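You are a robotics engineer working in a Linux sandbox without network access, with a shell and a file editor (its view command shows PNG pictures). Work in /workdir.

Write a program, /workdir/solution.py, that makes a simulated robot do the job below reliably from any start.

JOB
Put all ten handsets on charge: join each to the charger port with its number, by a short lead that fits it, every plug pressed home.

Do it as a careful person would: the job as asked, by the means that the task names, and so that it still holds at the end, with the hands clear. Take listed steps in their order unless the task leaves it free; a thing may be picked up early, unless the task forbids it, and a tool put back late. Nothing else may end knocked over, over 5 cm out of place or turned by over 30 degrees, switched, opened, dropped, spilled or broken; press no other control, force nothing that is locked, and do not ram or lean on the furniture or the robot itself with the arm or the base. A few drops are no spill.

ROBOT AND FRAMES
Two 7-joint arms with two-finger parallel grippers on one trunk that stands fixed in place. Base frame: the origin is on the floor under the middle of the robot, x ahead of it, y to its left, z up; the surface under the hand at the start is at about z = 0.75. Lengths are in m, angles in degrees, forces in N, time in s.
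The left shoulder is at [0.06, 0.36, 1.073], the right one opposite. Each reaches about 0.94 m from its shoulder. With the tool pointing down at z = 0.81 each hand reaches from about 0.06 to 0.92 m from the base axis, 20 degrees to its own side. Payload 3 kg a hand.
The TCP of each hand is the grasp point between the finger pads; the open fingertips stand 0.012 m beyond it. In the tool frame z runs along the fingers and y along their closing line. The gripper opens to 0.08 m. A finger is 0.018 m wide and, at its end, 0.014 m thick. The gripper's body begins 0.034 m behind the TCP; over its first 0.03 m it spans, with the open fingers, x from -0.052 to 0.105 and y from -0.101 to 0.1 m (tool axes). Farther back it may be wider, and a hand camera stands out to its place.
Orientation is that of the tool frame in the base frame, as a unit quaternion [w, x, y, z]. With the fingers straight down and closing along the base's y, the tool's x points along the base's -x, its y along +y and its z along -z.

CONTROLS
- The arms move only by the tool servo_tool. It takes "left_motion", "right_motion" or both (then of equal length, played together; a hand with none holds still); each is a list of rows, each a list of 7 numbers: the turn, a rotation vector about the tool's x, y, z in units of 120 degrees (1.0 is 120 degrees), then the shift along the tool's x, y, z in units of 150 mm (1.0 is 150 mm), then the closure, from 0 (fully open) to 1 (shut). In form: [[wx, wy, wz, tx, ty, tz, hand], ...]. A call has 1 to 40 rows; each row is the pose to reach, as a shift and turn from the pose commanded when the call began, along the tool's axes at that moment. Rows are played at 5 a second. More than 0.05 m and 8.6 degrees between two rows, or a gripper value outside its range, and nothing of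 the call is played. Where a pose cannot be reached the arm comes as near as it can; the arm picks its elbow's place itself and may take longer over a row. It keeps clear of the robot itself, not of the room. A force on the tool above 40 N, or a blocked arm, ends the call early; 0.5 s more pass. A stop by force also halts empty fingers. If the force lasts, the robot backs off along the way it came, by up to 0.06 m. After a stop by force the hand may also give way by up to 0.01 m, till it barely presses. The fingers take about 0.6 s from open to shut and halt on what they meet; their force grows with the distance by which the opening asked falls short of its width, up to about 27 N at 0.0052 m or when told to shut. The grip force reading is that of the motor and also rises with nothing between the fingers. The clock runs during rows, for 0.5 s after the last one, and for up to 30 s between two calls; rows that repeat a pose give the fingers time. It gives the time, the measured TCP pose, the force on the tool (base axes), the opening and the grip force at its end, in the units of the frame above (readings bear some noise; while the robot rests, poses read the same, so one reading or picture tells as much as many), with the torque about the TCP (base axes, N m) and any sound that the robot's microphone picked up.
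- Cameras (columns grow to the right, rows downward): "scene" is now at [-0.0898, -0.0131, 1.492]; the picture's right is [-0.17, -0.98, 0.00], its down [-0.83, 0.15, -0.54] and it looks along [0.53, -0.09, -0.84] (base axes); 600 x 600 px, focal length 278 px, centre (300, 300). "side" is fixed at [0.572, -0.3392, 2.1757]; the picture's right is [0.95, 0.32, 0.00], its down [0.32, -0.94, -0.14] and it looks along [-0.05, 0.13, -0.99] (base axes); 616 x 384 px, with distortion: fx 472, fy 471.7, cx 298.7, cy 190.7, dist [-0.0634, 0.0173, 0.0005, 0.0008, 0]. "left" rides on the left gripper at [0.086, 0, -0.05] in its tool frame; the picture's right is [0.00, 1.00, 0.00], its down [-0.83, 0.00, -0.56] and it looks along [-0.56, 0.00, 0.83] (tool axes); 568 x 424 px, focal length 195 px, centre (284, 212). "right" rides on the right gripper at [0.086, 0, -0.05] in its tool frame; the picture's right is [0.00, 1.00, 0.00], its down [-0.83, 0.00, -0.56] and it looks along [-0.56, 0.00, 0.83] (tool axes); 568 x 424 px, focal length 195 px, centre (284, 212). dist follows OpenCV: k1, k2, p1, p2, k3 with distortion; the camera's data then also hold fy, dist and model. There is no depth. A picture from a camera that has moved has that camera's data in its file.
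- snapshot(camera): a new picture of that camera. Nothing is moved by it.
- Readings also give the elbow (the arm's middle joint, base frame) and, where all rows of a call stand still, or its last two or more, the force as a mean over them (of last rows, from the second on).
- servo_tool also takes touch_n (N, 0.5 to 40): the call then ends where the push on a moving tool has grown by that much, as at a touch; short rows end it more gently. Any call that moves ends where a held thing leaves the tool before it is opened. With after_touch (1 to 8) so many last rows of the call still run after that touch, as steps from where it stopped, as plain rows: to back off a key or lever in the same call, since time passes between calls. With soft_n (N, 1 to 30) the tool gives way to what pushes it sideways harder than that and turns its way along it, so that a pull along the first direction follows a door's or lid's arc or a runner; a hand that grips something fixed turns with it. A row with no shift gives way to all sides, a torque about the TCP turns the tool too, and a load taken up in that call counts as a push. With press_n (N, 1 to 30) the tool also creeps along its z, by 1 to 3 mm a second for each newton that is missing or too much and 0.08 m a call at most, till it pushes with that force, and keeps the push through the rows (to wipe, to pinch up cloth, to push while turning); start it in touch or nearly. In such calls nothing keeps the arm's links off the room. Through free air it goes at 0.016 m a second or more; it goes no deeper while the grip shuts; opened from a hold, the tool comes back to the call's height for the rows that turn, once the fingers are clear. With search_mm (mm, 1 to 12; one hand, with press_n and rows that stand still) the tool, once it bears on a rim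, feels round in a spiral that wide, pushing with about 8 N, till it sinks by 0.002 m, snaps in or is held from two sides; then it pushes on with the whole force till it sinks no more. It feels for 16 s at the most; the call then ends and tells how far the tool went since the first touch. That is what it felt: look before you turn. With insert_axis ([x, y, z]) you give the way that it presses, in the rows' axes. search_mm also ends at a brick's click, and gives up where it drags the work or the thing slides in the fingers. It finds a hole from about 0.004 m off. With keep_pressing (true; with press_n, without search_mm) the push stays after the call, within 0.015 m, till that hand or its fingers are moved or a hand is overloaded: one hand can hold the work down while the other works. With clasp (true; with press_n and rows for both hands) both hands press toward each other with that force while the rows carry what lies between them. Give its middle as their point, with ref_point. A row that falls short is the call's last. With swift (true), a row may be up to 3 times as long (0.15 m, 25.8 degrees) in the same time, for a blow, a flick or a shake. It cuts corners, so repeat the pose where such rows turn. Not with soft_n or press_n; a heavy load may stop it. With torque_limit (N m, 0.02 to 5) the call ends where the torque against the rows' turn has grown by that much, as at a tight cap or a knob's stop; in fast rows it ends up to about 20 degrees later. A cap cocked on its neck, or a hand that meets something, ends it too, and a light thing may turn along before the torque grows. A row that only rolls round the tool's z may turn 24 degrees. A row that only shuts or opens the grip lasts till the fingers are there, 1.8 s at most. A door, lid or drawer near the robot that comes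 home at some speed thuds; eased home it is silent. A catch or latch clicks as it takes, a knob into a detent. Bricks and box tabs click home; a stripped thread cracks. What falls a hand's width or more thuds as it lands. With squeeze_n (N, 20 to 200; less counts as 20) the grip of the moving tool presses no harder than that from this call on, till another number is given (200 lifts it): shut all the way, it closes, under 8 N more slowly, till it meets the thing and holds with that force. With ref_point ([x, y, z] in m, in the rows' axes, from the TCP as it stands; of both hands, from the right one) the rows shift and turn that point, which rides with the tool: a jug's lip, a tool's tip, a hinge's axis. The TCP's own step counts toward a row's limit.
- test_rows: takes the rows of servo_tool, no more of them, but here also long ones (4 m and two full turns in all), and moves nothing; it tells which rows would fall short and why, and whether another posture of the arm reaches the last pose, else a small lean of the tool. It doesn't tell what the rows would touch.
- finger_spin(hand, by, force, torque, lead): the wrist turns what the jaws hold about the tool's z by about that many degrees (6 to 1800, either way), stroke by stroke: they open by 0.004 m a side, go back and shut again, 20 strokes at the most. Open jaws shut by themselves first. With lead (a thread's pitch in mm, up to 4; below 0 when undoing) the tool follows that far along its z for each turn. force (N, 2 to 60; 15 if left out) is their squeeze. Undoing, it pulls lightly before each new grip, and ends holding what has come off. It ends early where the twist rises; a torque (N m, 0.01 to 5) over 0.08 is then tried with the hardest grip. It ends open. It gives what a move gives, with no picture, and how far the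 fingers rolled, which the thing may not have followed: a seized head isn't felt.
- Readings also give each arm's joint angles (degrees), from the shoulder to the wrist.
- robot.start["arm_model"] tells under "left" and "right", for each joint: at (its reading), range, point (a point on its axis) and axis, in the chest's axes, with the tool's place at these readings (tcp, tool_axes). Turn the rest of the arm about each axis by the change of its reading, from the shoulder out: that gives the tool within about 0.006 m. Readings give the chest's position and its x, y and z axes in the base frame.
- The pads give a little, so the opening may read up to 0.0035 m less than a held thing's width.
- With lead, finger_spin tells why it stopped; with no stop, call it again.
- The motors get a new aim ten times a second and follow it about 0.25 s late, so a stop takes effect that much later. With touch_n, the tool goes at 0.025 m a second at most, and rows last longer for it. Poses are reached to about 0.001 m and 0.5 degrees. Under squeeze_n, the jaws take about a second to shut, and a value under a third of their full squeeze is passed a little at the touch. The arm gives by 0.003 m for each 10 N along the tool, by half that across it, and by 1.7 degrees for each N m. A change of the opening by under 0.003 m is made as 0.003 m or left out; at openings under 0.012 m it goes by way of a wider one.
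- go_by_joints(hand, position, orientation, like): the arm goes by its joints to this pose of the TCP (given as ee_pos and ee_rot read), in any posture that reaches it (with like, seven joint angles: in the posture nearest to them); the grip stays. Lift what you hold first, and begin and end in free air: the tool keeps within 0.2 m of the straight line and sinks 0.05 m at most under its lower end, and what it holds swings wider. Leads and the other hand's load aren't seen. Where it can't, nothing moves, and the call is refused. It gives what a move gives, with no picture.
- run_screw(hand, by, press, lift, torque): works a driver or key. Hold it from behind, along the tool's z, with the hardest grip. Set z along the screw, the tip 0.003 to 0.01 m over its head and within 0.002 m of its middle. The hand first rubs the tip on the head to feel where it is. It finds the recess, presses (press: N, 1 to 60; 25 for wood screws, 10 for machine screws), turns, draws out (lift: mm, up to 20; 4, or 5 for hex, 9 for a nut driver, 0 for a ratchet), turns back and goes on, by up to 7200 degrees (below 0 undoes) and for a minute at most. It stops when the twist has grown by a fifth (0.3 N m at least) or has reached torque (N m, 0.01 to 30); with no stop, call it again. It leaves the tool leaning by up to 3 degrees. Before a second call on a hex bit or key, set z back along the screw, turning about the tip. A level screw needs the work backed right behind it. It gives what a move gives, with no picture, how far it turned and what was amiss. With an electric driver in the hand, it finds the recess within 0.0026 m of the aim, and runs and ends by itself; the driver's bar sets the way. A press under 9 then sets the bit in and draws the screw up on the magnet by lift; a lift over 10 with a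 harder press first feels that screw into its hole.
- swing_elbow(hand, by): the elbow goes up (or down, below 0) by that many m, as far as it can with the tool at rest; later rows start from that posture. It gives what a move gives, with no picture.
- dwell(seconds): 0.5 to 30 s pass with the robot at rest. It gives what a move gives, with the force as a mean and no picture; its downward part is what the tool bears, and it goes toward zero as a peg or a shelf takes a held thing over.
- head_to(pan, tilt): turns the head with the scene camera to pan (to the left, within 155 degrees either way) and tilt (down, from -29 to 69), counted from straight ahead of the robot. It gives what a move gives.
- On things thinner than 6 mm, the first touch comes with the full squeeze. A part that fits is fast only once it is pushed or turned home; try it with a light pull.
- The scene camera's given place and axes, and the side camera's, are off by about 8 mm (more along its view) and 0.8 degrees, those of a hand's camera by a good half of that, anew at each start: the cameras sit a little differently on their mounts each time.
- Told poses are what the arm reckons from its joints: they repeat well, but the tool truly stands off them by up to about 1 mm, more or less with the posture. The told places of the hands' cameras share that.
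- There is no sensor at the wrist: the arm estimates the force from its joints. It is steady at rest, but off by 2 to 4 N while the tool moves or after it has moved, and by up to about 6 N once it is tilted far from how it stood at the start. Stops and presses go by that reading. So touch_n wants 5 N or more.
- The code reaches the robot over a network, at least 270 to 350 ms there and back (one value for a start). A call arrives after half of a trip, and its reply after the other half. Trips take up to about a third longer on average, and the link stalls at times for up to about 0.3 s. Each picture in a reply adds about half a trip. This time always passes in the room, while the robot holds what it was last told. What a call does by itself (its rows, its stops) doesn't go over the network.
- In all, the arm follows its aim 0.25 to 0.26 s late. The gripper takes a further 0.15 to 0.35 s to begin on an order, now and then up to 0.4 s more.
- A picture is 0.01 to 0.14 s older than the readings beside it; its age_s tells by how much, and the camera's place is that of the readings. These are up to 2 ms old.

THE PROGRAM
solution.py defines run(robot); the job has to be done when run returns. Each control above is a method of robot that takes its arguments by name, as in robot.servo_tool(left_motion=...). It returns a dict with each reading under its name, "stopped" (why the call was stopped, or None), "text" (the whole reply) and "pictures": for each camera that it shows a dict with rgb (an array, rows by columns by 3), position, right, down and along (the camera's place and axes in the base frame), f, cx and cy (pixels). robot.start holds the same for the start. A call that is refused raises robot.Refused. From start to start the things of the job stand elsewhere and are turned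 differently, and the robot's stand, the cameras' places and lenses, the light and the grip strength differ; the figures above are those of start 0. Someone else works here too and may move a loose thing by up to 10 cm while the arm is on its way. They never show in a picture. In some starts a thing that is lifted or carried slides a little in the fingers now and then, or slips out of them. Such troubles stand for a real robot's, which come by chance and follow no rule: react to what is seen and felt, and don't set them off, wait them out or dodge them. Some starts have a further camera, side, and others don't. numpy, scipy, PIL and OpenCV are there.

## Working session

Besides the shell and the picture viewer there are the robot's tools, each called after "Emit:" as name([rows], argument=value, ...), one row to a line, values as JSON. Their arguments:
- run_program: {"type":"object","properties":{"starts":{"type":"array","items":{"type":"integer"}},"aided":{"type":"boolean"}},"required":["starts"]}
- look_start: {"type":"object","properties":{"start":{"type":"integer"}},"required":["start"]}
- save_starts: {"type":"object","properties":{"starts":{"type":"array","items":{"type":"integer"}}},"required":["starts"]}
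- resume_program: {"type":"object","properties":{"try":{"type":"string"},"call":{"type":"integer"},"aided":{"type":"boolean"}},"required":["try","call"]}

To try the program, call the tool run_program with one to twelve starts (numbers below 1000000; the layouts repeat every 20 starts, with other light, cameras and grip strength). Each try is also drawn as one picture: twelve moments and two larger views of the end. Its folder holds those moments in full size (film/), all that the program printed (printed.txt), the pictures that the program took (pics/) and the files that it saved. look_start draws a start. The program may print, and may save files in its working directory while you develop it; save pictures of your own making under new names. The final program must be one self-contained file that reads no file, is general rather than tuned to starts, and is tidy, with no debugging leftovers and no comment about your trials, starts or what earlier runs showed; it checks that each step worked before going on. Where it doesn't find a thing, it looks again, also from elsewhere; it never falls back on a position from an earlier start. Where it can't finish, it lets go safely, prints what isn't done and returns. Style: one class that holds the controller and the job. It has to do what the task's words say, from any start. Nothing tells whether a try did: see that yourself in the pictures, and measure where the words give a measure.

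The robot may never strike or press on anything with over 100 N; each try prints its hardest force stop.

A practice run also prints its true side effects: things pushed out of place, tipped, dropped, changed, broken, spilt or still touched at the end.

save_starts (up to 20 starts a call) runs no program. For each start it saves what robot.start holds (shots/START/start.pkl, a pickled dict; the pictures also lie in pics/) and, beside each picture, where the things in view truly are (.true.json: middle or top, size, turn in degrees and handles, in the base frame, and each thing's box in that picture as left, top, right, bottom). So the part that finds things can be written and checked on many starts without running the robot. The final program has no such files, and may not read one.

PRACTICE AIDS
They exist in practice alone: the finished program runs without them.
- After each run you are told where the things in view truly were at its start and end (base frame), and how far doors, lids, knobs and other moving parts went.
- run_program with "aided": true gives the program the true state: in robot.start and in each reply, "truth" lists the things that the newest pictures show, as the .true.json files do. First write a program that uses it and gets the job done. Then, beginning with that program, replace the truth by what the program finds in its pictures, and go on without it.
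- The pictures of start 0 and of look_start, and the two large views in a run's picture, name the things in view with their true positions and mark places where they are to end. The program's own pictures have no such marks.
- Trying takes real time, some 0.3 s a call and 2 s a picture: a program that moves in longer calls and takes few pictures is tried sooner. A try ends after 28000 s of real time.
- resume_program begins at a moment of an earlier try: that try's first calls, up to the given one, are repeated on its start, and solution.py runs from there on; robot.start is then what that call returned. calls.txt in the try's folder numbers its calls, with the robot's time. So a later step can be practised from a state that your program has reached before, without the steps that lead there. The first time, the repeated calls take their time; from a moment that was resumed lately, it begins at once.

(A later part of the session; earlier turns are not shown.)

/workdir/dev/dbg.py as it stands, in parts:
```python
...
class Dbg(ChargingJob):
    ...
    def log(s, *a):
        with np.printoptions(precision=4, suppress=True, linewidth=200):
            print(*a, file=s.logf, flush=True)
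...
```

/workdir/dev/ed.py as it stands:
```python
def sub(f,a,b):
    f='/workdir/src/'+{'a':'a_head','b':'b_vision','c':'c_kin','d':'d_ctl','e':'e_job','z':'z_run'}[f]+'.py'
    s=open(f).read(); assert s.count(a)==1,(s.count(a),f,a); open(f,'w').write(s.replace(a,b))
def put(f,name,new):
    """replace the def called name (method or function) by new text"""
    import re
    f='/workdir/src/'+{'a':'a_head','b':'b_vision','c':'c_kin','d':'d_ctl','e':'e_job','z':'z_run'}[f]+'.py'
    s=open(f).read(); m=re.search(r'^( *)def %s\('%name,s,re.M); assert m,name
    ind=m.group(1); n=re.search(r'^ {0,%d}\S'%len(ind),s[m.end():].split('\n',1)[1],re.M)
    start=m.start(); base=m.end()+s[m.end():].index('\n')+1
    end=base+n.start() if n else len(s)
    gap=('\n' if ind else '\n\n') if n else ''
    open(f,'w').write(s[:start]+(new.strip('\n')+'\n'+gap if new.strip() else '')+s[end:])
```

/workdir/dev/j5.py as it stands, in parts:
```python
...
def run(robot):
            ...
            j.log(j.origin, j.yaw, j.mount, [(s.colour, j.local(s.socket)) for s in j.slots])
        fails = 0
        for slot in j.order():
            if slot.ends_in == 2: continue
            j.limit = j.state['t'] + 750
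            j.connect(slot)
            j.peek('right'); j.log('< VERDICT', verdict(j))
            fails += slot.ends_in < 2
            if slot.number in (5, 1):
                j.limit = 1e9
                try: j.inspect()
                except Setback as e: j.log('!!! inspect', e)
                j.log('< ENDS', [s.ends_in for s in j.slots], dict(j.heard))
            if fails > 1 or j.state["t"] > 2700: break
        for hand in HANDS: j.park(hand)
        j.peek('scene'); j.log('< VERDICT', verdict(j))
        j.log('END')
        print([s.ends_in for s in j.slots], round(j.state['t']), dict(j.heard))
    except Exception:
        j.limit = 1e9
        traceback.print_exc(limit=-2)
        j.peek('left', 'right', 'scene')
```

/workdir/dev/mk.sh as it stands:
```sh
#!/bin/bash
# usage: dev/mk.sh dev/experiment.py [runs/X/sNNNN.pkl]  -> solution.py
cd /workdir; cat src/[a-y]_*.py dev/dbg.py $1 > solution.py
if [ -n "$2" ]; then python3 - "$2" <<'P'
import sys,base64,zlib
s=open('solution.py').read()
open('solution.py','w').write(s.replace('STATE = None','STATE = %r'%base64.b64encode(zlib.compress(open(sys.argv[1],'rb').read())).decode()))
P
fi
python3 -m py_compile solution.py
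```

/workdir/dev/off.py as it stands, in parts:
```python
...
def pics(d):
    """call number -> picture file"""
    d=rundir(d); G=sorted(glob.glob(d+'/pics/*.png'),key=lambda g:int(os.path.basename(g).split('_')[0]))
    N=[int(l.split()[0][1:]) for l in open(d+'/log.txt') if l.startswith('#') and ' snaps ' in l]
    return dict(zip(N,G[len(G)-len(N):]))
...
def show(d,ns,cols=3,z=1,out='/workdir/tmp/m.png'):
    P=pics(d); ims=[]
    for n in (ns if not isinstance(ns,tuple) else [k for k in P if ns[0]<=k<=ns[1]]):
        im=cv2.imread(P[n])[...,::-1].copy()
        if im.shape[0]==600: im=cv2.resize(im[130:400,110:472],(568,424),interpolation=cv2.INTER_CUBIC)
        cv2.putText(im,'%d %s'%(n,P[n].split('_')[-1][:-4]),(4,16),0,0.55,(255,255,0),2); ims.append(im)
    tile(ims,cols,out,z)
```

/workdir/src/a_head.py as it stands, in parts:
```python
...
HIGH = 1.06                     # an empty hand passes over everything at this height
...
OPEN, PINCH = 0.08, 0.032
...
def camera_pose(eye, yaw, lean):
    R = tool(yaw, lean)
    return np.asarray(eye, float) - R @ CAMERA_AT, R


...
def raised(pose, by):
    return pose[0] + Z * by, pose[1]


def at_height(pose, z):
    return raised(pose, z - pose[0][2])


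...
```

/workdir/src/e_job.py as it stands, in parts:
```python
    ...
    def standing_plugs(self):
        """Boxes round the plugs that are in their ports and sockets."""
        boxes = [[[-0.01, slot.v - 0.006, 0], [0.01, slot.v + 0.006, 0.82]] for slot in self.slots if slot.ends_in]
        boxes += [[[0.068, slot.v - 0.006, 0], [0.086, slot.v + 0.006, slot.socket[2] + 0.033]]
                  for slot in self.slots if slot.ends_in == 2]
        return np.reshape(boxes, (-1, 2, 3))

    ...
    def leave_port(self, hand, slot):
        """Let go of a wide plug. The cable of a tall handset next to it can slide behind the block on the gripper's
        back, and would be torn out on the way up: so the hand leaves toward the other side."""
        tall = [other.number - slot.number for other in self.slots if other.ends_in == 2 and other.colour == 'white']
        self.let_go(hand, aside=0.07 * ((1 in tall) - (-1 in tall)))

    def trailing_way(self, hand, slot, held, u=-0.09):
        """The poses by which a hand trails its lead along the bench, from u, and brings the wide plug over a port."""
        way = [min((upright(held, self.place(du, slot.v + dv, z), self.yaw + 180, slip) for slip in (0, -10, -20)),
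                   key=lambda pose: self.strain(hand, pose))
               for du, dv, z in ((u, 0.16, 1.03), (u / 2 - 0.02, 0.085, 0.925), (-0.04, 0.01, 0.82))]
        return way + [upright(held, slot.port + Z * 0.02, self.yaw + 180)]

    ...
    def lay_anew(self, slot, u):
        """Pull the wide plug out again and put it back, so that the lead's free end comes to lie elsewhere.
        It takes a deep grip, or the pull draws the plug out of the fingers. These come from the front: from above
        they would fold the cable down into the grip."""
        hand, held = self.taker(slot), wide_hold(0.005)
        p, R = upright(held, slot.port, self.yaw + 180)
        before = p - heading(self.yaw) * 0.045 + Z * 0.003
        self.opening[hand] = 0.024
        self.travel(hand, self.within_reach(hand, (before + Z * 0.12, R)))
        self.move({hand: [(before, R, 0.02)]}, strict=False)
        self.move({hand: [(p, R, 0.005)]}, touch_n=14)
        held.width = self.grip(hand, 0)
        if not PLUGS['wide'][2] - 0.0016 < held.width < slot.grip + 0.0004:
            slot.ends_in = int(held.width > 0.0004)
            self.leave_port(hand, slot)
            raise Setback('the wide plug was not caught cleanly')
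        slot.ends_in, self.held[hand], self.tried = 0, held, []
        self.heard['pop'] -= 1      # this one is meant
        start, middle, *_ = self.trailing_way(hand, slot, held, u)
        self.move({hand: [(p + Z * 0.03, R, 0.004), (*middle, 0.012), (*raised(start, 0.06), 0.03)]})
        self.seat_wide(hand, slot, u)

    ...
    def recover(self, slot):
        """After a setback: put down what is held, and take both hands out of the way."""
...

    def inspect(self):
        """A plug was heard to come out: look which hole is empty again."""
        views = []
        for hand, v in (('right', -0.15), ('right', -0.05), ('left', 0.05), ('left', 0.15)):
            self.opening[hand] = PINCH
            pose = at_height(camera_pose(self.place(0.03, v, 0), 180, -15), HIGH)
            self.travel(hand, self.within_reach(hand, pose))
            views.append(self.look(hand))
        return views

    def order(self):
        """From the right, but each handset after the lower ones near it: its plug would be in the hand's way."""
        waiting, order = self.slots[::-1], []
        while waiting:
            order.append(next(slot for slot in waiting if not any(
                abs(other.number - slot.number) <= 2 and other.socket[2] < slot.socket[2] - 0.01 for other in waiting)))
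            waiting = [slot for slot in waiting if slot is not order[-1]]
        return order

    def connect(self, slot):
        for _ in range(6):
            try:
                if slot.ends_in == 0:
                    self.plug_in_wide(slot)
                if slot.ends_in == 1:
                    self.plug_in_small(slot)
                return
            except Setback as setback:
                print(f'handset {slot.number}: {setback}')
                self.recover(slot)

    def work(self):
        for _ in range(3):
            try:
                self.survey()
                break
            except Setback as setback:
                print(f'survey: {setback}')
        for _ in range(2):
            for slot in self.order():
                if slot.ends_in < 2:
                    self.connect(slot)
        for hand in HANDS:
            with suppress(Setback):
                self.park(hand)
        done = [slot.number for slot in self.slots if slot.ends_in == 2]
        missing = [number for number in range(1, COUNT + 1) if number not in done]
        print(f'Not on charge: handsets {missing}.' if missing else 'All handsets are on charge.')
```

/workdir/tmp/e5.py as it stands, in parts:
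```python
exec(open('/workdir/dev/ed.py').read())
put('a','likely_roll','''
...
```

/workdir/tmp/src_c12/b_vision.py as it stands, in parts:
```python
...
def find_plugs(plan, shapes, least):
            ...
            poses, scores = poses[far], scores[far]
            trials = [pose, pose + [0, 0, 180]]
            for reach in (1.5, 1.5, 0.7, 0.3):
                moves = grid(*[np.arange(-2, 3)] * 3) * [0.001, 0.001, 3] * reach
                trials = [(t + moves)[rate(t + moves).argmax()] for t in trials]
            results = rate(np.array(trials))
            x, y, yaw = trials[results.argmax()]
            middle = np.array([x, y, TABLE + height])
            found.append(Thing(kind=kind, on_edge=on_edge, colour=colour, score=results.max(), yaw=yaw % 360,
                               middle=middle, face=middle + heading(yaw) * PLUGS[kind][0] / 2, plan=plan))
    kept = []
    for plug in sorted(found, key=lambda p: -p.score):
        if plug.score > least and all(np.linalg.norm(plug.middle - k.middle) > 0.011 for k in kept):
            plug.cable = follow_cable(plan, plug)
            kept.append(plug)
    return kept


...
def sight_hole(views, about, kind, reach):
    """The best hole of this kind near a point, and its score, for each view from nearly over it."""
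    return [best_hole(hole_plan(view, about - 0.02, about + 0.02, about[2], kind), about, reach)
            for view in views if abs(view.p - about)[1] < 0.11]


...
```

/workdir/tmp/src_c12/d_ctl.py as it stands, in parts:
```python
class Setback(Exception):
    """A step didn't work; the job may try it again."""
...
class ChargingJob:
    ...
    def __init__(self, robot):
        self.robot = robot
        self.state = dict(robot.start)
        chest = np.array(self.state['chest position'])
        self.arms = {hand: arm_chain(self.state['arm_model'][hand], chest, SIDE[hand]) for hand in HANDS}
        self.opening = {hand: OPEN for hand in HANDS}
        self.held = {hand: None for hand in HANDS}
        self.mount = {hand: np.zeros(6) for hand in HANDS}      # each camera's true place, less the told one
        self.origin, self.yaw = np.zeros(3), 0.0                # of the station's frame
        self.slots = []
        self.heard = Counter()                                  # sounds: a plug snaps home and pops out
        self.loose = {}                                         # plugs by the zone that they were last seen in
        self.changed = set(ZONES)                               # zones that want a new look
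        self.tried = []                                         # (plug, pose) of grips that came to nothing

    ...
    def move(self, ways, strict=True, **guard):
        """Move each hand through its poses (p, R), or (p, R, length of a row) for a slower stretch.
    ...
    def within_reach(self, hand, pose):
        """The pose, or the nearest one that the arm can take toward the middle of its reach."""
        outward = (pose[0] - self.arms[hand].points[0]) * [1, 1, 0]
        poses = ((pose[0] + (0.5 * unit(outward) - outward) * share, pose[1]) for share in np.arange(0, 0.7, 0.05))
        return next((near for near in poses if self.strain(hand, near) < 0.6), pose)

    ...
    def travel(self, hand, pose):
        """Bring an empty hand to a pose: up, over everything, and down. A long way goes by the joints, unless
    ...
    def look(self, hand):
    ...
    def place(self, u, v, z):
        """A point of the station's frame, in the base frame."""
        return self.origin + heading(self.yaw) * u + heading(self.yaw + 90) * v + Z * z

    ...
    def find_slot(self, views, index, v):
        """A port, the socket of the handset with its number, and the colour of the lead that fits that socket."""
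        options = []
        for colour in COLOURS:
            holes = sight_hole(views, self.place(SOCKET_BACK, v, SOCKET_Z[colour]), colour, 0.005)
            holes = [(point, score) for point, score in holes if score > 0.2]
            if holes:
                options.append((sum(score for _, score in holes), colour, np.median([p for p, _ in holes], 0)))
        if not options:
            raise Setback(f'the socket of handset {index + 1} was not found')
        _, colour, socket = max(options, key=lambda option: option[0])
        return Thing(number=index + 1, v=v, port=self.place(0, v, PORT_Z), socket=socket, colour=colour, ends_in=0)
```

View /workdir/tmp/m.png

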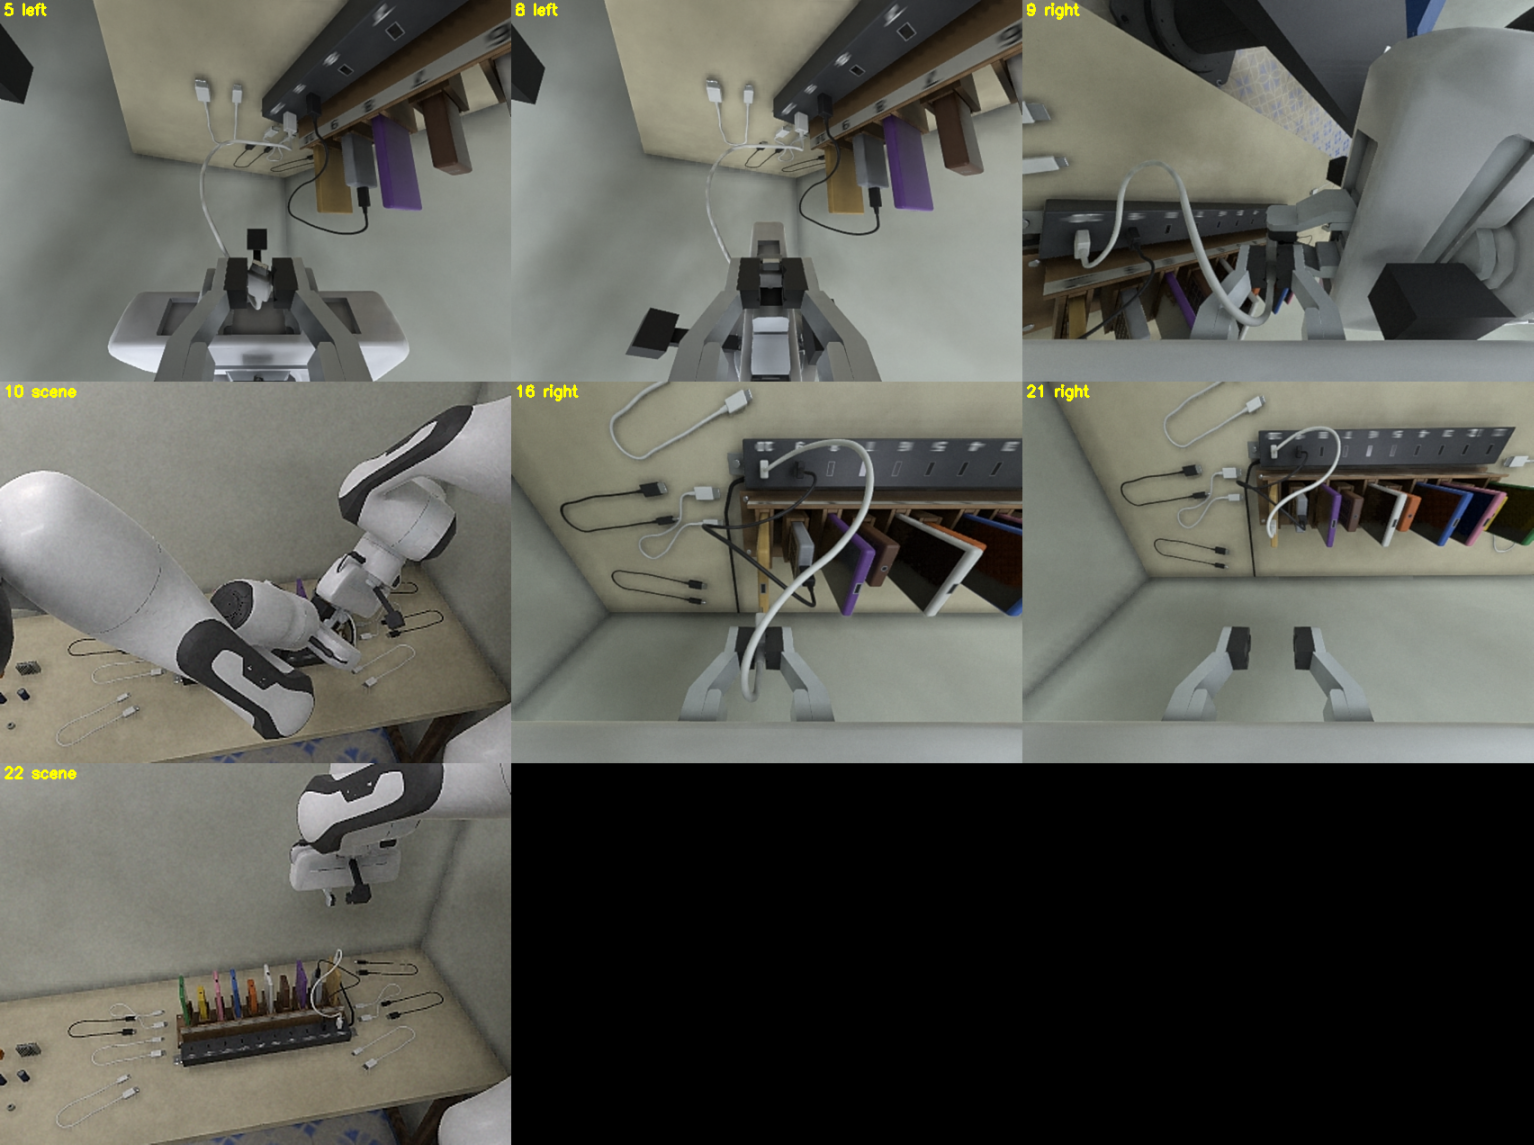

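```bash
cd /workdir; cat > tmp/e6.py <<'E'
exec(open('/workdir/dev/ed.py').read())
put('e','inspect','''
    def inspect(self):
        """A plug was heard to pop out: see which of the holes that were filled shows again. A wide plug that hangs
        from its handset is out of the hands' reach."""
        def bareness(slot, end):
            point, kind = ((slot.port, 'wide'), (slot.socket, slot.colour))[end]
            return np.median([score for _, score in sight_hole(views, point, kind, 0.003)] or [0])

        views = []
        for v in (-0.19, -0.12, -0.05, 0.05, 0.12, 0.19):
            hand = 'left' if v > 0 else 'right'
            self.opening[hand] = PINCH
            self.travel(hand, self.within_reach(hand, at_height(camera_pose(self.place(0.03, v, 0), 180, -15), HIGH)))
            views.append(self.look(hand))
        self.heard['pop'] -= 1
        filled = [(slot, end) for slot in self.slots for end in range(slot.ends_in) if not slot.hanging]
        slot, end = max(filled, key=lambda hole: bareness(*hole), default=(None, 0))
        if slot is None or bareness(slot, end) < 0.2:
            self.doubts.append('A plug was heard to come out, but no empty hole was seen.')
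        elif end == slot.ends_in - 1:
            slot.ends_in = end
        else:
            slot.hanging = True
''')
put('e','connect','''
    def connect(self, slot):
        for _ in range(8):
            try:
                if self.heard['pop']:
                    self.inspect()
                if slot.ends_in == 2:
                    return
                (self.plug_in_small if slot.ends_in else self.plug_in_wide)(slot)
            except Setback as setback:
                print(f'handset {slot.number}: {setback}')
                self.recover(slot)
''')
sub('e',"""                if slot.ends_in < 2:
                    self.connect(slot)
""","""                self.connect(slot)
""")
sub('e',"if slot.ends_in == 2]\n        missing","if slot.ends_in == 2 and not slot.hanging]\n        missing")
sub('e',"""        print(f'Not on charge: handsets {missing}.' if missing else 'All handsets are on charge.')
""","""        print(f'Not on charge: handsets {missing}.' if missing else 'All plugs were pressed home.', *self.doubts)
""")
sub('d',"colour=colour, ends_in=0)","colour=colour,\n                     ends_in=0, hanging=False)")
sub('d',"""        self.loose = {}  ""","""        self.doubts = []                                        # what is to be told at the end
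        self.loose = {}  """)
sub('e',"""        slot.ends_in, self.held[hand], self.tried = 0, held, []
        self.heard['pop'] -= 1      # this one is meant
        start, middle, *_ = self.trailing_way(hand, slot, held, u)
        self.move({hand: [(p + Z * 0.03, R, 0.004), (*middle, 0.012), (*raised(start, 0.06), 0.03)]})
""","""        pops = self.heard['pop']
        with suppress(Setback):
            self.move({hand: [(p + Z * 0.03, R, 0.004)]})
        if self.heard['pop'] == pops:
            self.leave_port(hand, slot)
            raise Setback('the wide plug did not come out')
        slot.ends_in, self.heard['pop'], self.held[hand], self.tried = 0, pops, held, []
        start, middle, *_ = self.trailing_way(hand, slot, held, u)
        self.move({hand: [(*middle, 0.012), (*raised(start, 0.06), 0.03)]})
""")
E
python3 tmp/e6.py; grep -n "heard: pop" runs/0[23]*/log.txt | wc -l; grep -h -A12 "> lay_anew" runs/0[23]*/log.txt | grep -c "lay_anew \["; python3 - <<'E'
import glob,re
for f in sorted(glob.glob('/workdir/runs/0*/log.txt')):
    L=open(f).read().split('\n')
    for i,l in enumerate(L):
        if re.match(r'>+ lay_anew',l) and int(f.split('/')[3][:3])>=26:
            seg=[]
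            for x in L[i+1:i+14]:
                seg.append(x)
                if not x.startswith('#'): break
            print(f.split('/')[3], any('pop' in x for x in seg), seg[-1][:70])
E
```

```text
58
31
026_start13 True >>> seat_wide [left <slot 5> -0.090]
026_start7 True >>> seat_wide [left <slot 5> -0.090]
029_start1 True >>> seat_wide [left <slot 10> -0.090]
029_start1 True !!! SETBACK in lay_anew stopped in row 10 (left hand): the force on th
029_start19 True >>> seat_wide [left <slot 2> -0.115]
029_start19 True >>> seat_wide [left <slot 2> -0.065]
029_start3 True >>> seat_wide [left <slot 4> -0.090]
029_start3 True >>> seat_wide [left <slot 4> -0.090]
029_start3 True >>> seat_wide [left <slot 4> -0.115]
029_start3 True >>> seat_wide [left <slot 1> -0.115]
031_start50 True >>> seat_wide [left <slot 2> -0.115]
031_start50 True >>> seat_wide [left <slot 2> -0.065]
031_start50 True >>> seat_wide [left <slot 2> -0.115]
031_start50 True >>> seat_wide [left <slot 2> -0.065]
```

```bash
cd /workdir; python3 - <<'E'
s=open('dev/j5.py').read()
a=s.index("            if slot.number in (5, 1):"); b=s.index("            if fails > 1")
s=s[:a]+s[b:]
s=s.replace("dict(j.heard))\n    except","dict(j.heard), j.doubts)\n    except")
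open('dev/j6.py','w').write(s)
E
cp -r src tmp/src_c13; dev/mk.sh dev/j6.py; python3 -m pyflakes solution.py 2>/dev/null | head
```

```text
(no output)
```

Emit:
run_program(starts=[54,55,56,58], aided=true)

```text
start 54: the program ran to its end; ended at 2387 s after 1134 calls; force stops 2, the hardest at 40 N; side effects: cs lead8 b on the floor; picture: runs/037_start54/film.png
truly, at the start (base frame, m): short white lead middle [0.614, 0.273, 0.752]; wide white plug middle [0.604, 0.184, 0.754], turned -82.0 degrees; narrow white plug middle [0.646, 0.19, 0.753], turned 100.0 degrees; short black lead middle [0.286, -0.426, 0.752]; wide black plug middle [0.317, -0.341, 0.754], turned 56.0 degrees; round-pin black plug middle [0.352, -0.364, 0.754], turned -138.0 degrees; short white lead middle [0.5, 0.226, 0.752]; wide white plug middle [0.468, 0.143, 0.754], turned -98.0 degrees; narrow white plug middle [0.509, 0.138, 0.753], turned 85.0 degrees; short white lead middle [0.304, 0.092, 0.752]; wide white plug middle [0.267, 0.01, 0.754], turned -100.0 degrees; narrow white plug middle [0.309, 0.002, 0.753], turned 82.0 degrees; short black lead middle [0.609, -0.446, 0.755]; wide black plug middle [0.608, -0.358, 0.754], turned 87.0 degrees; round-pin black plug middle [0.649, -0.365, 0.754], turned -169.0 degrees; short white lead middle [0.607, -0.514, 0.752]
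truly, at the end (base frame, m): short white lead middle [0.614, 0.273, 0.752]; wide white plug middle [0.604, 0.184, 0.754], turned -82.0 degrees; narrow white plug middle [0.646, 0.19, 0.753], turned 100.0 degrees; short black lead middle [0.476, -0.32, 0.871]; wide black plug middle [0.432, -0.286, 0.789], turned -90.0 degrees; round-pin black plug middle [0.508, -0.286, 0.884], turned -90.0 degrees; short white lead middle [0.5, 0.226, 0.752]; wide white plug middle [0.468, 0.143, 0.754], turned -98.0 degrees; narrow white plug middle [0.509, 0.138, 0.753], turned 85.0 degrees; short white lead middle [0.451, -0.292, 0.891]; wide white plug middle [0.432, -0.324, 0.79], turned -90.0 degrees; narrow white plug middle [0.508, -0.324, 0.914], turned 89.0 degrees; short black lead middle [0.44, -0.17, 0.86]; wide black plug middle [0.453, -0.158, 0.786], turned 155.0 degrees; round-pin black plug middle [0.508, -0.134, 0.885], turned -90.0 degrees; short white lead middle [0.521, -0.563, 0.752]
Traceback (most recent call last):
  File "solution.py", line 674, in play
    reply = self.call('servo_tool', **guard, **{hand + '_motion': [self.row(hand, *pose) for pose in poses]
  File "solution.py", line 1589, in call
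    if s.state['t'] > s.limit: raise RuntimeError('too long')
                               ^^^^^^^^^^^^^^^^^^^^^^^^^^^^^^
RuntimeError: too long

start 55: the program ran to its end; ended at 2282 s after 1042 calls; force stops 1, the hardest at 40 N; side effects: none; picture: runs/037_start55/film.png
truly, at the start (base frame, m): short white lead middle [0.599, 0.242, 0.753]; wide white plug middle [0.628, 0.158, 0.755], turned -59.0 degrees; narrow white plug middle [0.662, 0.178, 0.753], turned 58.0 degrees; short black lead middle [0.326, -0.55, 0.752]; wide black plug middle [0.287, -0.468, 0.754], turned 102.0 degrees; round-pin black plug middle [0.328, -0.46, 0.754], turned -93.0 degrees; short white lead middle [0.496, 0.245, 0.752]; wide white plug middle [0.452, 0.168, 0.754], turned -106.0 degrees; narrow white plug middle [0.492, 0.156, 0.753], turned 77.0 degrees; short white lead middle [0.312, 0.231, 0.752]; wide white plug middle [0.271, 0.152, 0.754], turned -104.0 degrees; narrow white plug middle [0.311, 0.142, 0.753], turned 79.0 degrees; short black lead middle [0.663, -0.533, 0.752]; wide black plug middle [0.627, -0.45, 0.754], turned 100.0 degrees; round-pin black plug middle [0.668, -0.443, 0.754], turned -94.0 degrees; short white lead middle [0.505, -0.504, 0.752]
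truly, at the end (base frame, m): short white lead middle [0.458, -0.146, 0.883]; wide white plug middle [0.432, -0.172, 0.79], turned -90.0 degrees; short black lead middle [0.476, -0.321, 0.87]; wide black plug middle [0.432, -0.286, 0.789], turned -90.0 degrees; round-pin black plug middle [0.508, -0.286, 0.884], turned -90.0 degrees; short white lead middle [0.372, 0.139, 0.759]; wide white plug middle [0.315, 0.022, 0.754], turned -90.0 degrees; narrow white plug middle [0.357, 0.191, 0.755], turned -158.0 degrees; short white lead middle [0.45, -0.293, 0.891]; wide white plug middle [0.432, -0.324, 0.789], turned -90.0 degrees; narrow white plug middle [0.508, -0.324, 0.914], turned 90.0 degrees; short black lead middle [0.476, -0.169, 0.87]; wide black plug middle [0.432, -0.134, 0.789], turned -90.0 degrees; short white lead middle [0.468, 0.018, 0.878]; wide white plug middle [0.432, 0.018, 0.79], turned -90.0 degrees; narrow white plug middle [0.507, 0.018, 0.914], turned -90.0 degrees
[2, 2, 1, 2, 2, 2, 2, 2, 2, 2] 2282 {'snap': 23, 'pop': 0, 'thud': 1} ['A plug was heard to come out, but no empty hole was seen.']

start 56: the program ran to its end; ended at 2306 s after 995 calls; force stops 2, the hardest at 40 N; side effects: none; picture: runs/037_start56/film.png
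truly, at the start (base frame, m): short white lead middle [0.637, 0.202, 0.752]; wide white plug middle [0.621, 0.114, 0.754], turned -87.0 degrees; narrow white plug middle [0.663, 0.116, 0.753], turned 96.0 degrees; short black lead middle [0.373, -0.458, 0.753]; wide black plug middle [0.313, -0.392, 0.754], turned 119.0 degrees; round-pin black plug middle [0.349, -0.372, 0.754], turned -61.0 degrees; short white lead middle [0.453, 0.218, 0.752]; wide white plug middle [0.454, 0.129, 0.754], turned -75.0 degrees; narrow white plug middle [0.495, 0.14, 0.753], turned 107.0 degrees; short white lead middle [0.344, 0.207, 0.752]; wide white plug middle [0.296, 0.134, 0.754], turned -111.0 degrees; narrow white plug middle [0.33, 0.118, 0.753], turned 71.0 degrees; short black lead middle [0.631, -0.586, 0.752]; wide black plug middle [0.61, -0.498, 0.754], turned 90.0 degrees; round-pin black plug middle [0.652, -0.498, 0.754], turned -105.0 degrees; short white lead middle [0.596, -0.436, 0.752]
truly, at the end (base frame, m): short white lead middle [0.456, -0.003, 0.886]; wide white plug middle [0.432, 0.018, 0.79], turned 90.0 degrees; narrow white plug middle [0.507, 0.017, 0.914], turned 90.0 degrees; short black lead middle [0.453, -0.303, 0.883]; wide black plug middle [0.432, -0.286, 0.79], turned -90.0 degrees; short white lead middle [0.465, -0.138, 0.882]; wide white plug middle [0.432, -0.172, 0.79], turned -90.0 degrees; narrow white plug middle [0.508, -0.172, 0.914], turned 90.0 degrees; short white lead middle [0.451, -0.217, 0.889]; wide white plug middle [0.432, -0.248, 0.789], turned -89.0 degrees; narrow white plug middle [0.508, -0.248, 0.914], turned 89.0 degrees; short black lead middle [0.478, 0.015, 0.875]; wide black plug middle [0.432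, -0.02, 0.79], turned -90.0 degrees; short white lead middle [0.358, 0.028, 0.772]; wide white plug middle [0.332, 0.149, 0.755], turned 139.0 degrees; narrow white plug middle [0.309, -0.092, 0.757], turned 116.0 degrees
[2, 2, 0, 2, 2, 2, 2, 2, 2, 2] 2305 {'snap': 19, 'pop': 0, 'thud': 1} []

start 58: the program ran to its end; ended at 1785 s after 819 calls; force stops 0; side effects: none; picture: runs/037_start58/film.png
truly, at the start (base frame, m): short white lead middle [0.666, 0.04, 0.752]; wide white plug middle [0.614, -0.032, 0.754], turned -119.0 degrees; narrow white plug middle [0.652, -0.05, 0.753], turned 63.0 degrees; short black lead middle [0.335, -0.485, 0.752]; wide black plug middle [0.308, -0.399, 0.754], turned 94.0 degrees; round-pin black plug middle [0.349, -0.396, 0.754], turned -101.0 degrees; short white lead middle [0.469, 0.163, 0.752]; wide white plug middle [0.452, 0.075, 0.754], turned -87.0 degrees; narrow white plug middle [0.494, 0.078, 0.753], turned 96.0 degrees; short white lead middle [0.295, 0.178, 0.752]; wide white plug middle [0.271, 0.092, 0.754], turned -92.0 degrees; narrow white plug middle [0.313, 0.091, 0.753], turned 95.0 degrees; short black lead middle [0.614, -0.595, 0.752]; wide black plug middle [0.623, -0.505, 0.754], turned 66.0 degrees; round-pin black plug middle [0.663, -0.519, 0.754], turned -122.0 degrees; short white lead middle [0.608, -0.486, 0.752]
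truly, at the end (base frame, m): short white lead middle [0.442, -0.09, 0.903]; wide white plug middle [0.432, -0.108, 0.79], turned -90.0 degrees; narrow white plug middle [0.508, -0.108, 0.914], turned 90.0 degrees; short black lead middle [0.476, -0.37, 0.87]; wide black plug middle [0.432, -0.336, 0.79], turned -90.0 degrees; round-pin black plug middle [0.509, -0.336, 0.884], turned -90.0 degrees; short white lead middle [0.45, -0.11, 0.896]; wide white plug middle [0.432, -0.145, 0.79], turned -90.0 degrees; narrow white plug middle [0.508, -0.145, 0.914], turned 89.0 degrees; short white lead middle [0.453, -0.341, 0.889]; wide white plug middle [0.432, -0.374, 0.79], turned -90.0 degrees; narrow white plug middle [0.508, -0.374, 0.914], turned 89.0 degrees; short black lead middle [0.473, -0.102, 0.872]; wide black plug middle [0.432, -0.07, 0.79], turned -90.0 degrees; round-pin black plug middle [0.509, -0.07, 0.884], turned -90.0 degrees; short white lead middle [0.482, -0.019, 0.887]
[2, 2, 2, 2, 2, 2, 2, 2, 2, 2] 1785 {'snap': 20} []
```

```bash
cd /workdir; python3 tmp/p1.py 37; dev/lg.sh 037_start54 150
```

```text
037_55 #743 white 180 060 BAD T(-8 3 30)3.3 R(-2 1 28) T(1 -4 27)3.3 R(-2 1 26) T(-4 6 28)1.6 R(1 1 22)
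037_55 #936 wide 180 074 late S(-4 1 23)2.1 R(-5 1 18)+
037_56 #858 wide 180 073 BAD T(1 -1 30)1.4 T(-3 1 31)0.1 T(-1 1 29)3.5 R(-3 -0 29)
037_58 #436 wide 180 073 late S(-6 -0 27)6.8 R(-3 -1 25)+
[(('black', 'first'), 15), (('white', 'BAD'), 1), (('white', 'first'), 20), (('wide', 'BAD'), 1), (('wide', 'first'), 40), (('wide', 'late'), 2)]
26 wide [<slot 9>]
44 fetch [<b wide 0.80 (0.323,-0.332) 56 c56> right]
61 pick [right <b wide 0.81 (0.301,-0.085) 256 c56> w155 w075 [801.7+]
88 pick [left <b black 0.84 (0.314,-0.150) 90 c44> w103
   #96  p=[0.3172, -0.154, 0.8194] w=0.0000 F=[-0.2, 1.2, -2.2] STOP  4 (left hand): the held thing left the tool
96 !!! small stopped in row 4 (left hand): the held thing left the tool; the commanded pose is now the measured one
104 pick [left <b black 0.87 (0.317,-0.134) 92 c44> w103 w075 [897.2+]
127 wide [<slot 10>]
131 pick [right <w wide 0.79 (0.264,-0.000) 259 c56> w150 w075 [802.7+]
158 pick [left <w white 0.90 (0.333,-0.164) 91 c44> w118 w063 [928.3+]
182 wide [<slot 7>]
190 fetch [<b wide 0.82 (0.449,-0.447) 84 c56> right]
208 pick [right <b wide 0.85 (0.305,-0.034) 251 c28> w155 w075 [805.4+]
235 pick [left <b black 0.84 (0.313,-0.075) 92 c43> w103 w075 [896.7+]
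259 wide [<slot 8>]
262 pick [right <w wide 0.83 (0.378,0.096) 263 c16> w150 w075 [801.9+]
288 pick [left <w white 0.88 (0.336,-0.089) 90 c44> w120 w063 [926.5+]
312 wide [<slot 5>]
321 fetch [<b wide 0.90 (0.544,0.076) 269 c56> right]
337 pick [right <b wide 0.87 (0.308,-0.037) 286 c21> w155 w075 [804.0+]
363 pick [left <b black 0.85 (0.334,0.025) 91 c43> w118
   #379  p=[0.3276, 0.032, 0.9885] w=0.0325 F=[-0.9, 1.3, 2.4] STOP  2 (right hand): the force on the tool passed its limit at 40 N (the readings are from aft
379 !!! hand_over stopped in row 2 (right hand): the force on the tool passed its limit at 40 N (the readings are from after the stop) (hand on the other 
383 set_down [right <slot 5>]
395 pick [left <b black 0.70 (0.312,0.038) 91 c40> w115
417 !!! hand_over the plug was not taken over
   #420  p=[0.3586, -0.0872, 1.062] w=0.0255 F=[0.6, -0.8, -0.7]  heard: pop, thud
421 set_down [left <slot 5>]
443 wide [<slot 5>]
447 fetch [<b wide edge 0.80 (0.369,0.042) 116 c56> right]
465 fetch [<b wide 0.64 (0.608,-0.347) 79 c56> right]
477 fetch [<b wide 0.69 (0.513,-0.440) 58 c16> right]
495 pick [right <b wide 0.85 (0.307,-0.107) 263 c56> w150 w075 [803.3+]
521 pick [left <b black 0.83 (0.317,0.013) 90 c43> w--
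525 lay_out [<slot 5> <b black 0.83 (0.317,0.013) 90 c43>]
539 pick [left <b black edge 0.82 (0.323,-0.075) 112 c27> w073 w075 [896.4+]
566 wide [<slot 6>]
573 fetch [<w wide 0.86 (0.352,-0.461) 101 c56> right]
590 fetch [<w wide 0.89 (0.300,-0.110) 268 c56> right]
607 pick [right <w wide 0.87 (0.308,-0.110) 286 c56> w155 w075 [809.1+]
633 pick [left <w white 0.83 (0.307,-0.002) 95 c40> w112 w060 [924.9+]
   #656  p=[0.5238, -0.1714, 1.0645] w=0.0260 F=[1.1, -1.0, -1.1]  heard: pop
678 lay_anew [<slot 6> -0.090]
   #684  p=[0.4278, -0.1709, 0.8272] w=0.0075 F=[-0.8, 1.1, -1.1]  heard: pop
   #685  p=[0.338, -0.01, 1.107] w=0.0075 F=[-0.5, 0.7, 0.3]  heard: pop [796.3+]
695 lay_out [<slot 6> <w white 0.85 (0.392,-0.042) 15 c26>]
712 pick [left <w white 0.86 (0.317,-0.045) 69 c27> w110 w063 [925.7+]
749 wide [<slot 2>]
753 fetch [<b black 0.79 (0.336,0.051) 41 c16> right]
   #762  p=[0.3237, 0.0439, 1.0334] w=0.0000 F=[-1.6, 0.6, -0.7] STOP  12 (left hand): the force on the tool passed its limit at 40 N (the readings are from a
762 !!! fetch stopped in row 12 (left hand): the force on the tool passed its limit at 40 N (the readings are from after the stop); the commanded pose is 
   #763  p=[0.3238, 0.0436, 1.0334] w=0.0260 F=[-1.6, 0.6, -0.8]  heard: thud, thud, thud
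766 wide [<slot 2>]
825 fetch [<b wide edge 0.63 (0.461,-0.371) 163 c41> right]
832 !!! fetch the fingers shut on nothing
837 wide [<slot 2>]
896 fetch [<b wide edge 0.60 (0.456,-0.368) 159 c42> right]
903 !!! fetch the fingers shut on nothing
908 wide [<slot 2>]
967 fetch [<b wide edge 0.68 (0.678,-0.381) 359 c40> right]
971 !!! look_closely the plug is not where it was seen
976 wide [<slot 2>]
1035 fetch [<b wide edge 0.70 (0.678,-0.380) 0 c40> right]
1039 !!! look_closely the plug is not where it was seen
1044 wide [<slot 2>]
1103 fetch [<b wide edge 0.60 (0.458,-0.370) 162 c42> right]
1110 !!! fetch the fingers shut on nothing
1115 wide [<slot 2>]
```

```bash
cd /workdir; awk '/^#369 /{f=1} f{print} /^#384 /{exit}' runs/037_start54/log.txt | cut -c1-330;  awk '/^#403 /{f=1} f{print} /^#424 /{exit}' runs/037_start54/log.txt | cut -c1-200; awk '/^#648 /{f=1} f{print} /^#657 /{exit}' runs/037_start54/log.txt | cut -c1-200; python3 - <<'E'
exec(open('/workdir/dev/off.py').read())
P=pics('037_start54'); print([k for k in P if 350<k<770])
show('037_start54',[k for k in P if 360<k<430 or 560<k<567 or 630<k<672][:12],4,0.7)
E
```

```text
#369 t=822.1 r=877 servo touch=14 left_=7 | p=[0.3345, 0.0271, 0.7629] w=0.0203 F=[-0.1, 1.0, 1.2] q=[42, 22, 6, 148, -13, 10, -29] 
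#370 t=823.5 r=878 servo left_=1 | p=[0.3346, 0.0271, 0.7629] w=0.0118 F=[-0.1, 1.0, 1.3] q=[42, 22, 6, 148, -13, 10, -29] 
<< pick True [<held black face [-0.0017  0.      0.0067] w 0.0118> None]
#371 t=829.2 r=884 servo left_=12 | p=[0.3405, -0.0265, 0.8821] w=0.0118 F=[-1.1, 0.4, -0.1] q=[61, 6, -12, 151, 144, 41, -163] 
>> hand_over [left]
#372 t=831.7 r=886 go_by hand=right | p=[0.3525, -0.0709, 1.0597] w=0.0325 F=[1.4, -0.3, -0.9] q=[37, -28, -1, 152, 37, 50, -92] 
#373 t=834.1 r=888 servo right=8 | p=[0.3477, -0.0511, 0.9116] w=0.0325 F=[-0.6, -0.1, -0.6] q=[45, -6, -1, 155, 60, 29, -114] 
#374 t=835.5 r=889 servo touch=10 right=3 | p=[0.3452, -0.0449, 0.9005] w=0.0325 F=[0.7, -0.7, -0.4] q=[46, -4, -1, 154, 64, 29, -117] 
#375 t=838.7 r=892 servo right=11 | p=[0.345, -0.0446, 0.9007] w=0.0245 F=[-0.8, 0.8, -1.1] q=[43, -4, 2, 154, 64, 29, -27] 
#376 t=840.1 r=893 servo right=1 | p=[0.3448, -0.0447, 0.9006] w=0.0075 F=[-1.7, 0.1, -1.4] q=[43, -4, 2, 154, 64, 29, -27] 
#377 t=841.5 r=895 servo left_=1 | p=[0.3405, -0.0265, 0.882] w=0.0323 F=[-1.4, 1.0, 1.3] q=[62, 6, -12, 151, 144, 41, -163] 
#378 t=843.5 r=898 servo left_=6 | p=[0.3242, 0.0363, 0.9707] w=0.0323 F=[0.2, 1.9, -0.9] q=[59, -19, -12, 162, 129, 28, -151] 
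#379 t=844.8 r=899 servo left_=3 | p=[0.3276, 0.032, 0.9885] w=0.0325 F=[-0.9, 1.3, 2.4] q=[60, -21, -12, 161, 126, 26, -147] STOP  2 (right hand): the force on the tool passed its limit at 40 N (the readings are from after the stop) (hand on the other arm)
!!! SETBACK in hand_over stopped in row 2 (right hand): the force on the tool passed its limit at 40 N (the readings are from after the stop) (hand on the other arm); the commanded pose is now the measured one
> recover [<slot 5>]
#380 t=845.8 r=901 servo left_=1 | p=[0.3277, 0.0319, 0.9874] w=0.0325 F=[-1.1, 1.7, 2.0] q=[60, -21, -12, 161, 126, 26, -147] 
#381 t=847.9 r=903 servo left_=5 | p=[0.3084, 0.1073, 1.0324] w=0.0323 F=[-1.0, -0.1, 0.3] q=[76, -53, -31, 174, 94, 3, -125] 
#382 t=849.1 r=905 servo left_=2 | p=[0.3483, 0.0651, 1.0594] w=0.0323 F=[-2.1, 1.0, -0.6] q=[81, -41, -33, 162, 96, 6, -124] 
#383 t=852.7 r=909 go_by hand=left | p=[0.3598, 0.4008, 1.3998] w=0.0323 F=[0.4, -0.2, 0.5] q=[-5, -34, -2, 101, -1, 113, -56] 
>> set_down [right <slot 5>]
#384 t=856.6 r=914 servo right=15 | p=[0.3073, -0.0134, 0.8704] w=0.0073 F=[1.9, -0.2, -0.5] q=[48, 2, 4, 154, 116, 30, -148] 
#403 t=895.7 r=938 servo left_=12 | p=[0.3397, -0.0269, 0.8815] w=0.0115 F=[-0.6, 1.7, -0.1] q=[74, 6, -23, 151, 144, 41, -162] 
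>> hand_over [left]
#404 t=898.2 r=940 go_by hand=right | p=[0.3518, -0.073, 1.0593] w=0.0800 F=[-0.3, -0.4, 0.4] q=[37, -28, -1, 153, 37, 50, -92] 
#405 t=900.6 r=942 servo right=8 | p=[0.3456, -0.0516, 0.9116] w=0.0323 F=[-1.3, -0.6, -1.1] q=[46, -6, -2, 155, 61, 30, -115] 
#406 t=902.2 r=943 servo touch=10 right=3 | p=[0.3448, -0.0461, 0.9004] w=0.0323 F=[-0.2, -1.8, 0.2] q=[47, -4, -1, 155, 66, 28, -118] 
#407 t=905.2 r=946 servo right=11 | p=[0.3399, -0.0462, 0.9007] w=0.0248 F=[-15.0, -3.8, 3.3] q=[44, -4, 2, 155, 66, 29, -28] 
#408 t=906.6 r=948 servo right=1 | p=[0.341, -0.0454, 0.9034] w=0.0000 F=[-14.5, -1.1, 8.9] q=[44, -5, 2, 155, 66, 29, -28] 
#409 t=908.1 r=949 servo right=1 | p=[0.342, -0.0496, 0.9005] w=0.0222 F=[-9.4, -12.1, 0.3] q=[43, -4, 1, 155, 65, 30, -28] 
#410 t=909.3 r=951 servo right=1 | p=[0.3438, -0.0472, 0.9] w=0.0215 F=[-13.3, -16.2, 0.8] q=[44, -4, 2, 155, 66, 28, -29] 
#411 t=915.1 r=959 servo right=1 | p=[0.3425, -0.0435, 0.9025] w=0.0020 F=[-18.3, -4.6, 8.9] q=[44, -4, 2, 155, 66, 28, -29] 
#412 t=916.3 r=961 servo right=1 | p=[0.3439, -0.0472, 0.8998] w=0.0215 F=[-14.0, -16.3, 2.5] q=[44, -4, 2, 155, 66, 28, -29] 
#413 t=917.3 r=962 servo right=1 | p=[0.3441, -0.0462, 0.8999] w=0.0215 F=[-14.5, -17.9, 1.8] q=[44, -4, 2, 154, 66, 29, -29] 
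#414 t=919.5 r=964 servo right=1 | p=[0.3427, -0.0415, 0.9033] w=0.0000 F=[-19.9, -5.9, 10.0] q=[44, -4, 2, 154, 66, 29, -28] 
#415 t=920.9 r=966 servo right=1 | p=[0.3447, -0.0461, 0.9005] w=0.0220 F=[-14.5, -16.5, 2.6] q=[44, -4, 2, 154, 66, 29, -29] 
#416 t=922.0 r=968 servo right=1 | p=[0.3443, -0.0459, 0.9004] w=0.0220 F=[-14.4, -16.9, 2.3] q=[44, -4, 2, 155, 66, 28, -28] 
#417 t=927.9 r=974 servo right=1 | p=[0.3431, -0.0417, 0.9035] w=0.0015 F=[-17.3, -5.2, 9.9] q=[44, -4, 2, 154, 66, 29, -28] 
!!! SETBACK in hand_over the plug was not taken over
> recover [<slot 5>]
#418 t=929.3 r=976 servo right=1 | p=[0.3446, -0.0465, 0.9002] w=0.0232 F=[-13.0, -17.3, 0.8] q=[44, -4, 2, 155, 66, 28, -28] 
#419 t=931.1 r=978 servo right=5 | p=[0.3578, -0.0858, 0.9766] w=0.0257 F=[0.2, 2.3, -6.1] q=[37, -19, -1, 158, 48, 39, -15] 
#420 t=932.3 r=980 servo right=2 | p=[0.3586, -0.0872, 1.062] w=0.0255 F=[0.6, -0.8, -0.7] q=[35, -30, -1, 154, 37, 50, -3]  heard: pop, thud
#421 t=934.8 r=982 go_by hand=right | p=[0.3603, -0.4003, 1.3996] w=0.0255 F=[1.4, 0.3, -0.5] q=[-5, -34, -2, 101, -1, 113, -56] 
>> set_down [left <slot 5>]
#422 t=938.1 r=985 servo left_=12 | p=[0.3066, -0.0133, 0.8175] w=0.0032 F=[-1.0, -1.2, 0.1] q=[96, 18, -35, 146, 28, 22, -44] 
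#423 t=939.4 r=987 servo left_=2 | p=[0.3068, -0.0141, 0.7865] w=0.0032 F=[0.2, 0.9, 0.8] q=[91, 23, -28, 144, 35, 18, -49] 
#424 t=941.0 r=988 servo touch=14 left_=4 | p=[0.3068, -0.0132, 0.7676] w=0.0035 F=[-2.0, 0.2, 2.2] q=[88, 26, -24, 143, 39, 16, -52] 
#648 t=1439.0 r=1409 servo left_=6 | p=[0.3529, -0.0284, 1.0305] w=0.0320 F=[-1.9, 0.8, -2.2] q=[45, -16, 8, 150, 122, 24, -134] 
#649 t=1440.1 r=1410 servo left_=1 | p=[0.3529, -0.0282, 1.0599] w=0.0320 F=[-1.6, -0.5, -0.5] q=[46, -19, 8, 150, 116, 22, -126] 
#650 t=1444.0 r=1414 go_by hand=left | p=[0.3596, 0.4002, 1.4002] w=0.0320 F=[-2.1, 1.3, -0.5] q=[-5, -34, -2, 101, -1, 113, -56] 
<< hand_over None [None <held white face [ 0.     -0.      0.0241] w 0.0060>]
#651 t=1446.4 r=1416 servo right=8 | p=[0.508, -0.1722, 0.9589] w=0.0060 F=[0.4, 1.1, -0.3] q=[4, -1, 18, 138, 0, 43, 23] 
>> press_home [right [ 0.5083 -0.1717  0.902 ] 180]
#652 t=1446.4 r=1417 snaps camer=right 
#653 t=1448.3 r=1419 servo right=3 | p=[0.5084, -0.1712, 0.9412] w=0.0060 F=[1.6, 1.1, -0.3] q=[4, 1, 18, 139, 0, 40, 23] 
#654 t=1453.4 r=1425 servo right=10 press=20 searc=5 | p=[0.5085, -0.171, 0.9249] w=0.0060 F=[-0.5, 0.5, 1.4] q=[5, 3, 18, 140, -2, 37, 24] STOP  10 (right hand): sank the right : [-0.0002, -0.0002, -
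#655 t=1454.8 r=1426 servo right=1 | p=[0.5086, -0.171, 0.9249] w=0.0260 F=[0.5, 0.7, -0.7] q=[5, 3, 18, 140, -2, 37, 24] 
#656 t=1457.7 r=1430 servo right=10 | p=[0.5238, -0.1714, 1.0645] w=0.0260 F=[1.1, -1.0, -1.1] q=[4, -8, 17, 129, 3, 59, 20]  heard: pop
> inspect []
#657 t=1459.3 r=1432 servo right=4 | p=[0.5314, -0.3431, 1.0599] w=0.0320 F=[1.5, -0.5, 0.2] q=[-4, -3, 6, 122, 1, 77, 1] 
[356, 363, 367, 395, 399, 432, 434, 436, 439, 441, 443, 447, 450, 461, 465, 468, 477, 481, 495, 499, 514, 521, 525, 528, 539, 543, 561, 566, 569, 573, 576, 590, 595, 607, 611, 626, 633, 637, 652, 658, 660, 662, 665, 667, 669, 672, 675, 678, 688, 695, 700, 712, 716, 731, 737, 739, 741, 744, 746, 748, 749, 753, 758, 769]
```

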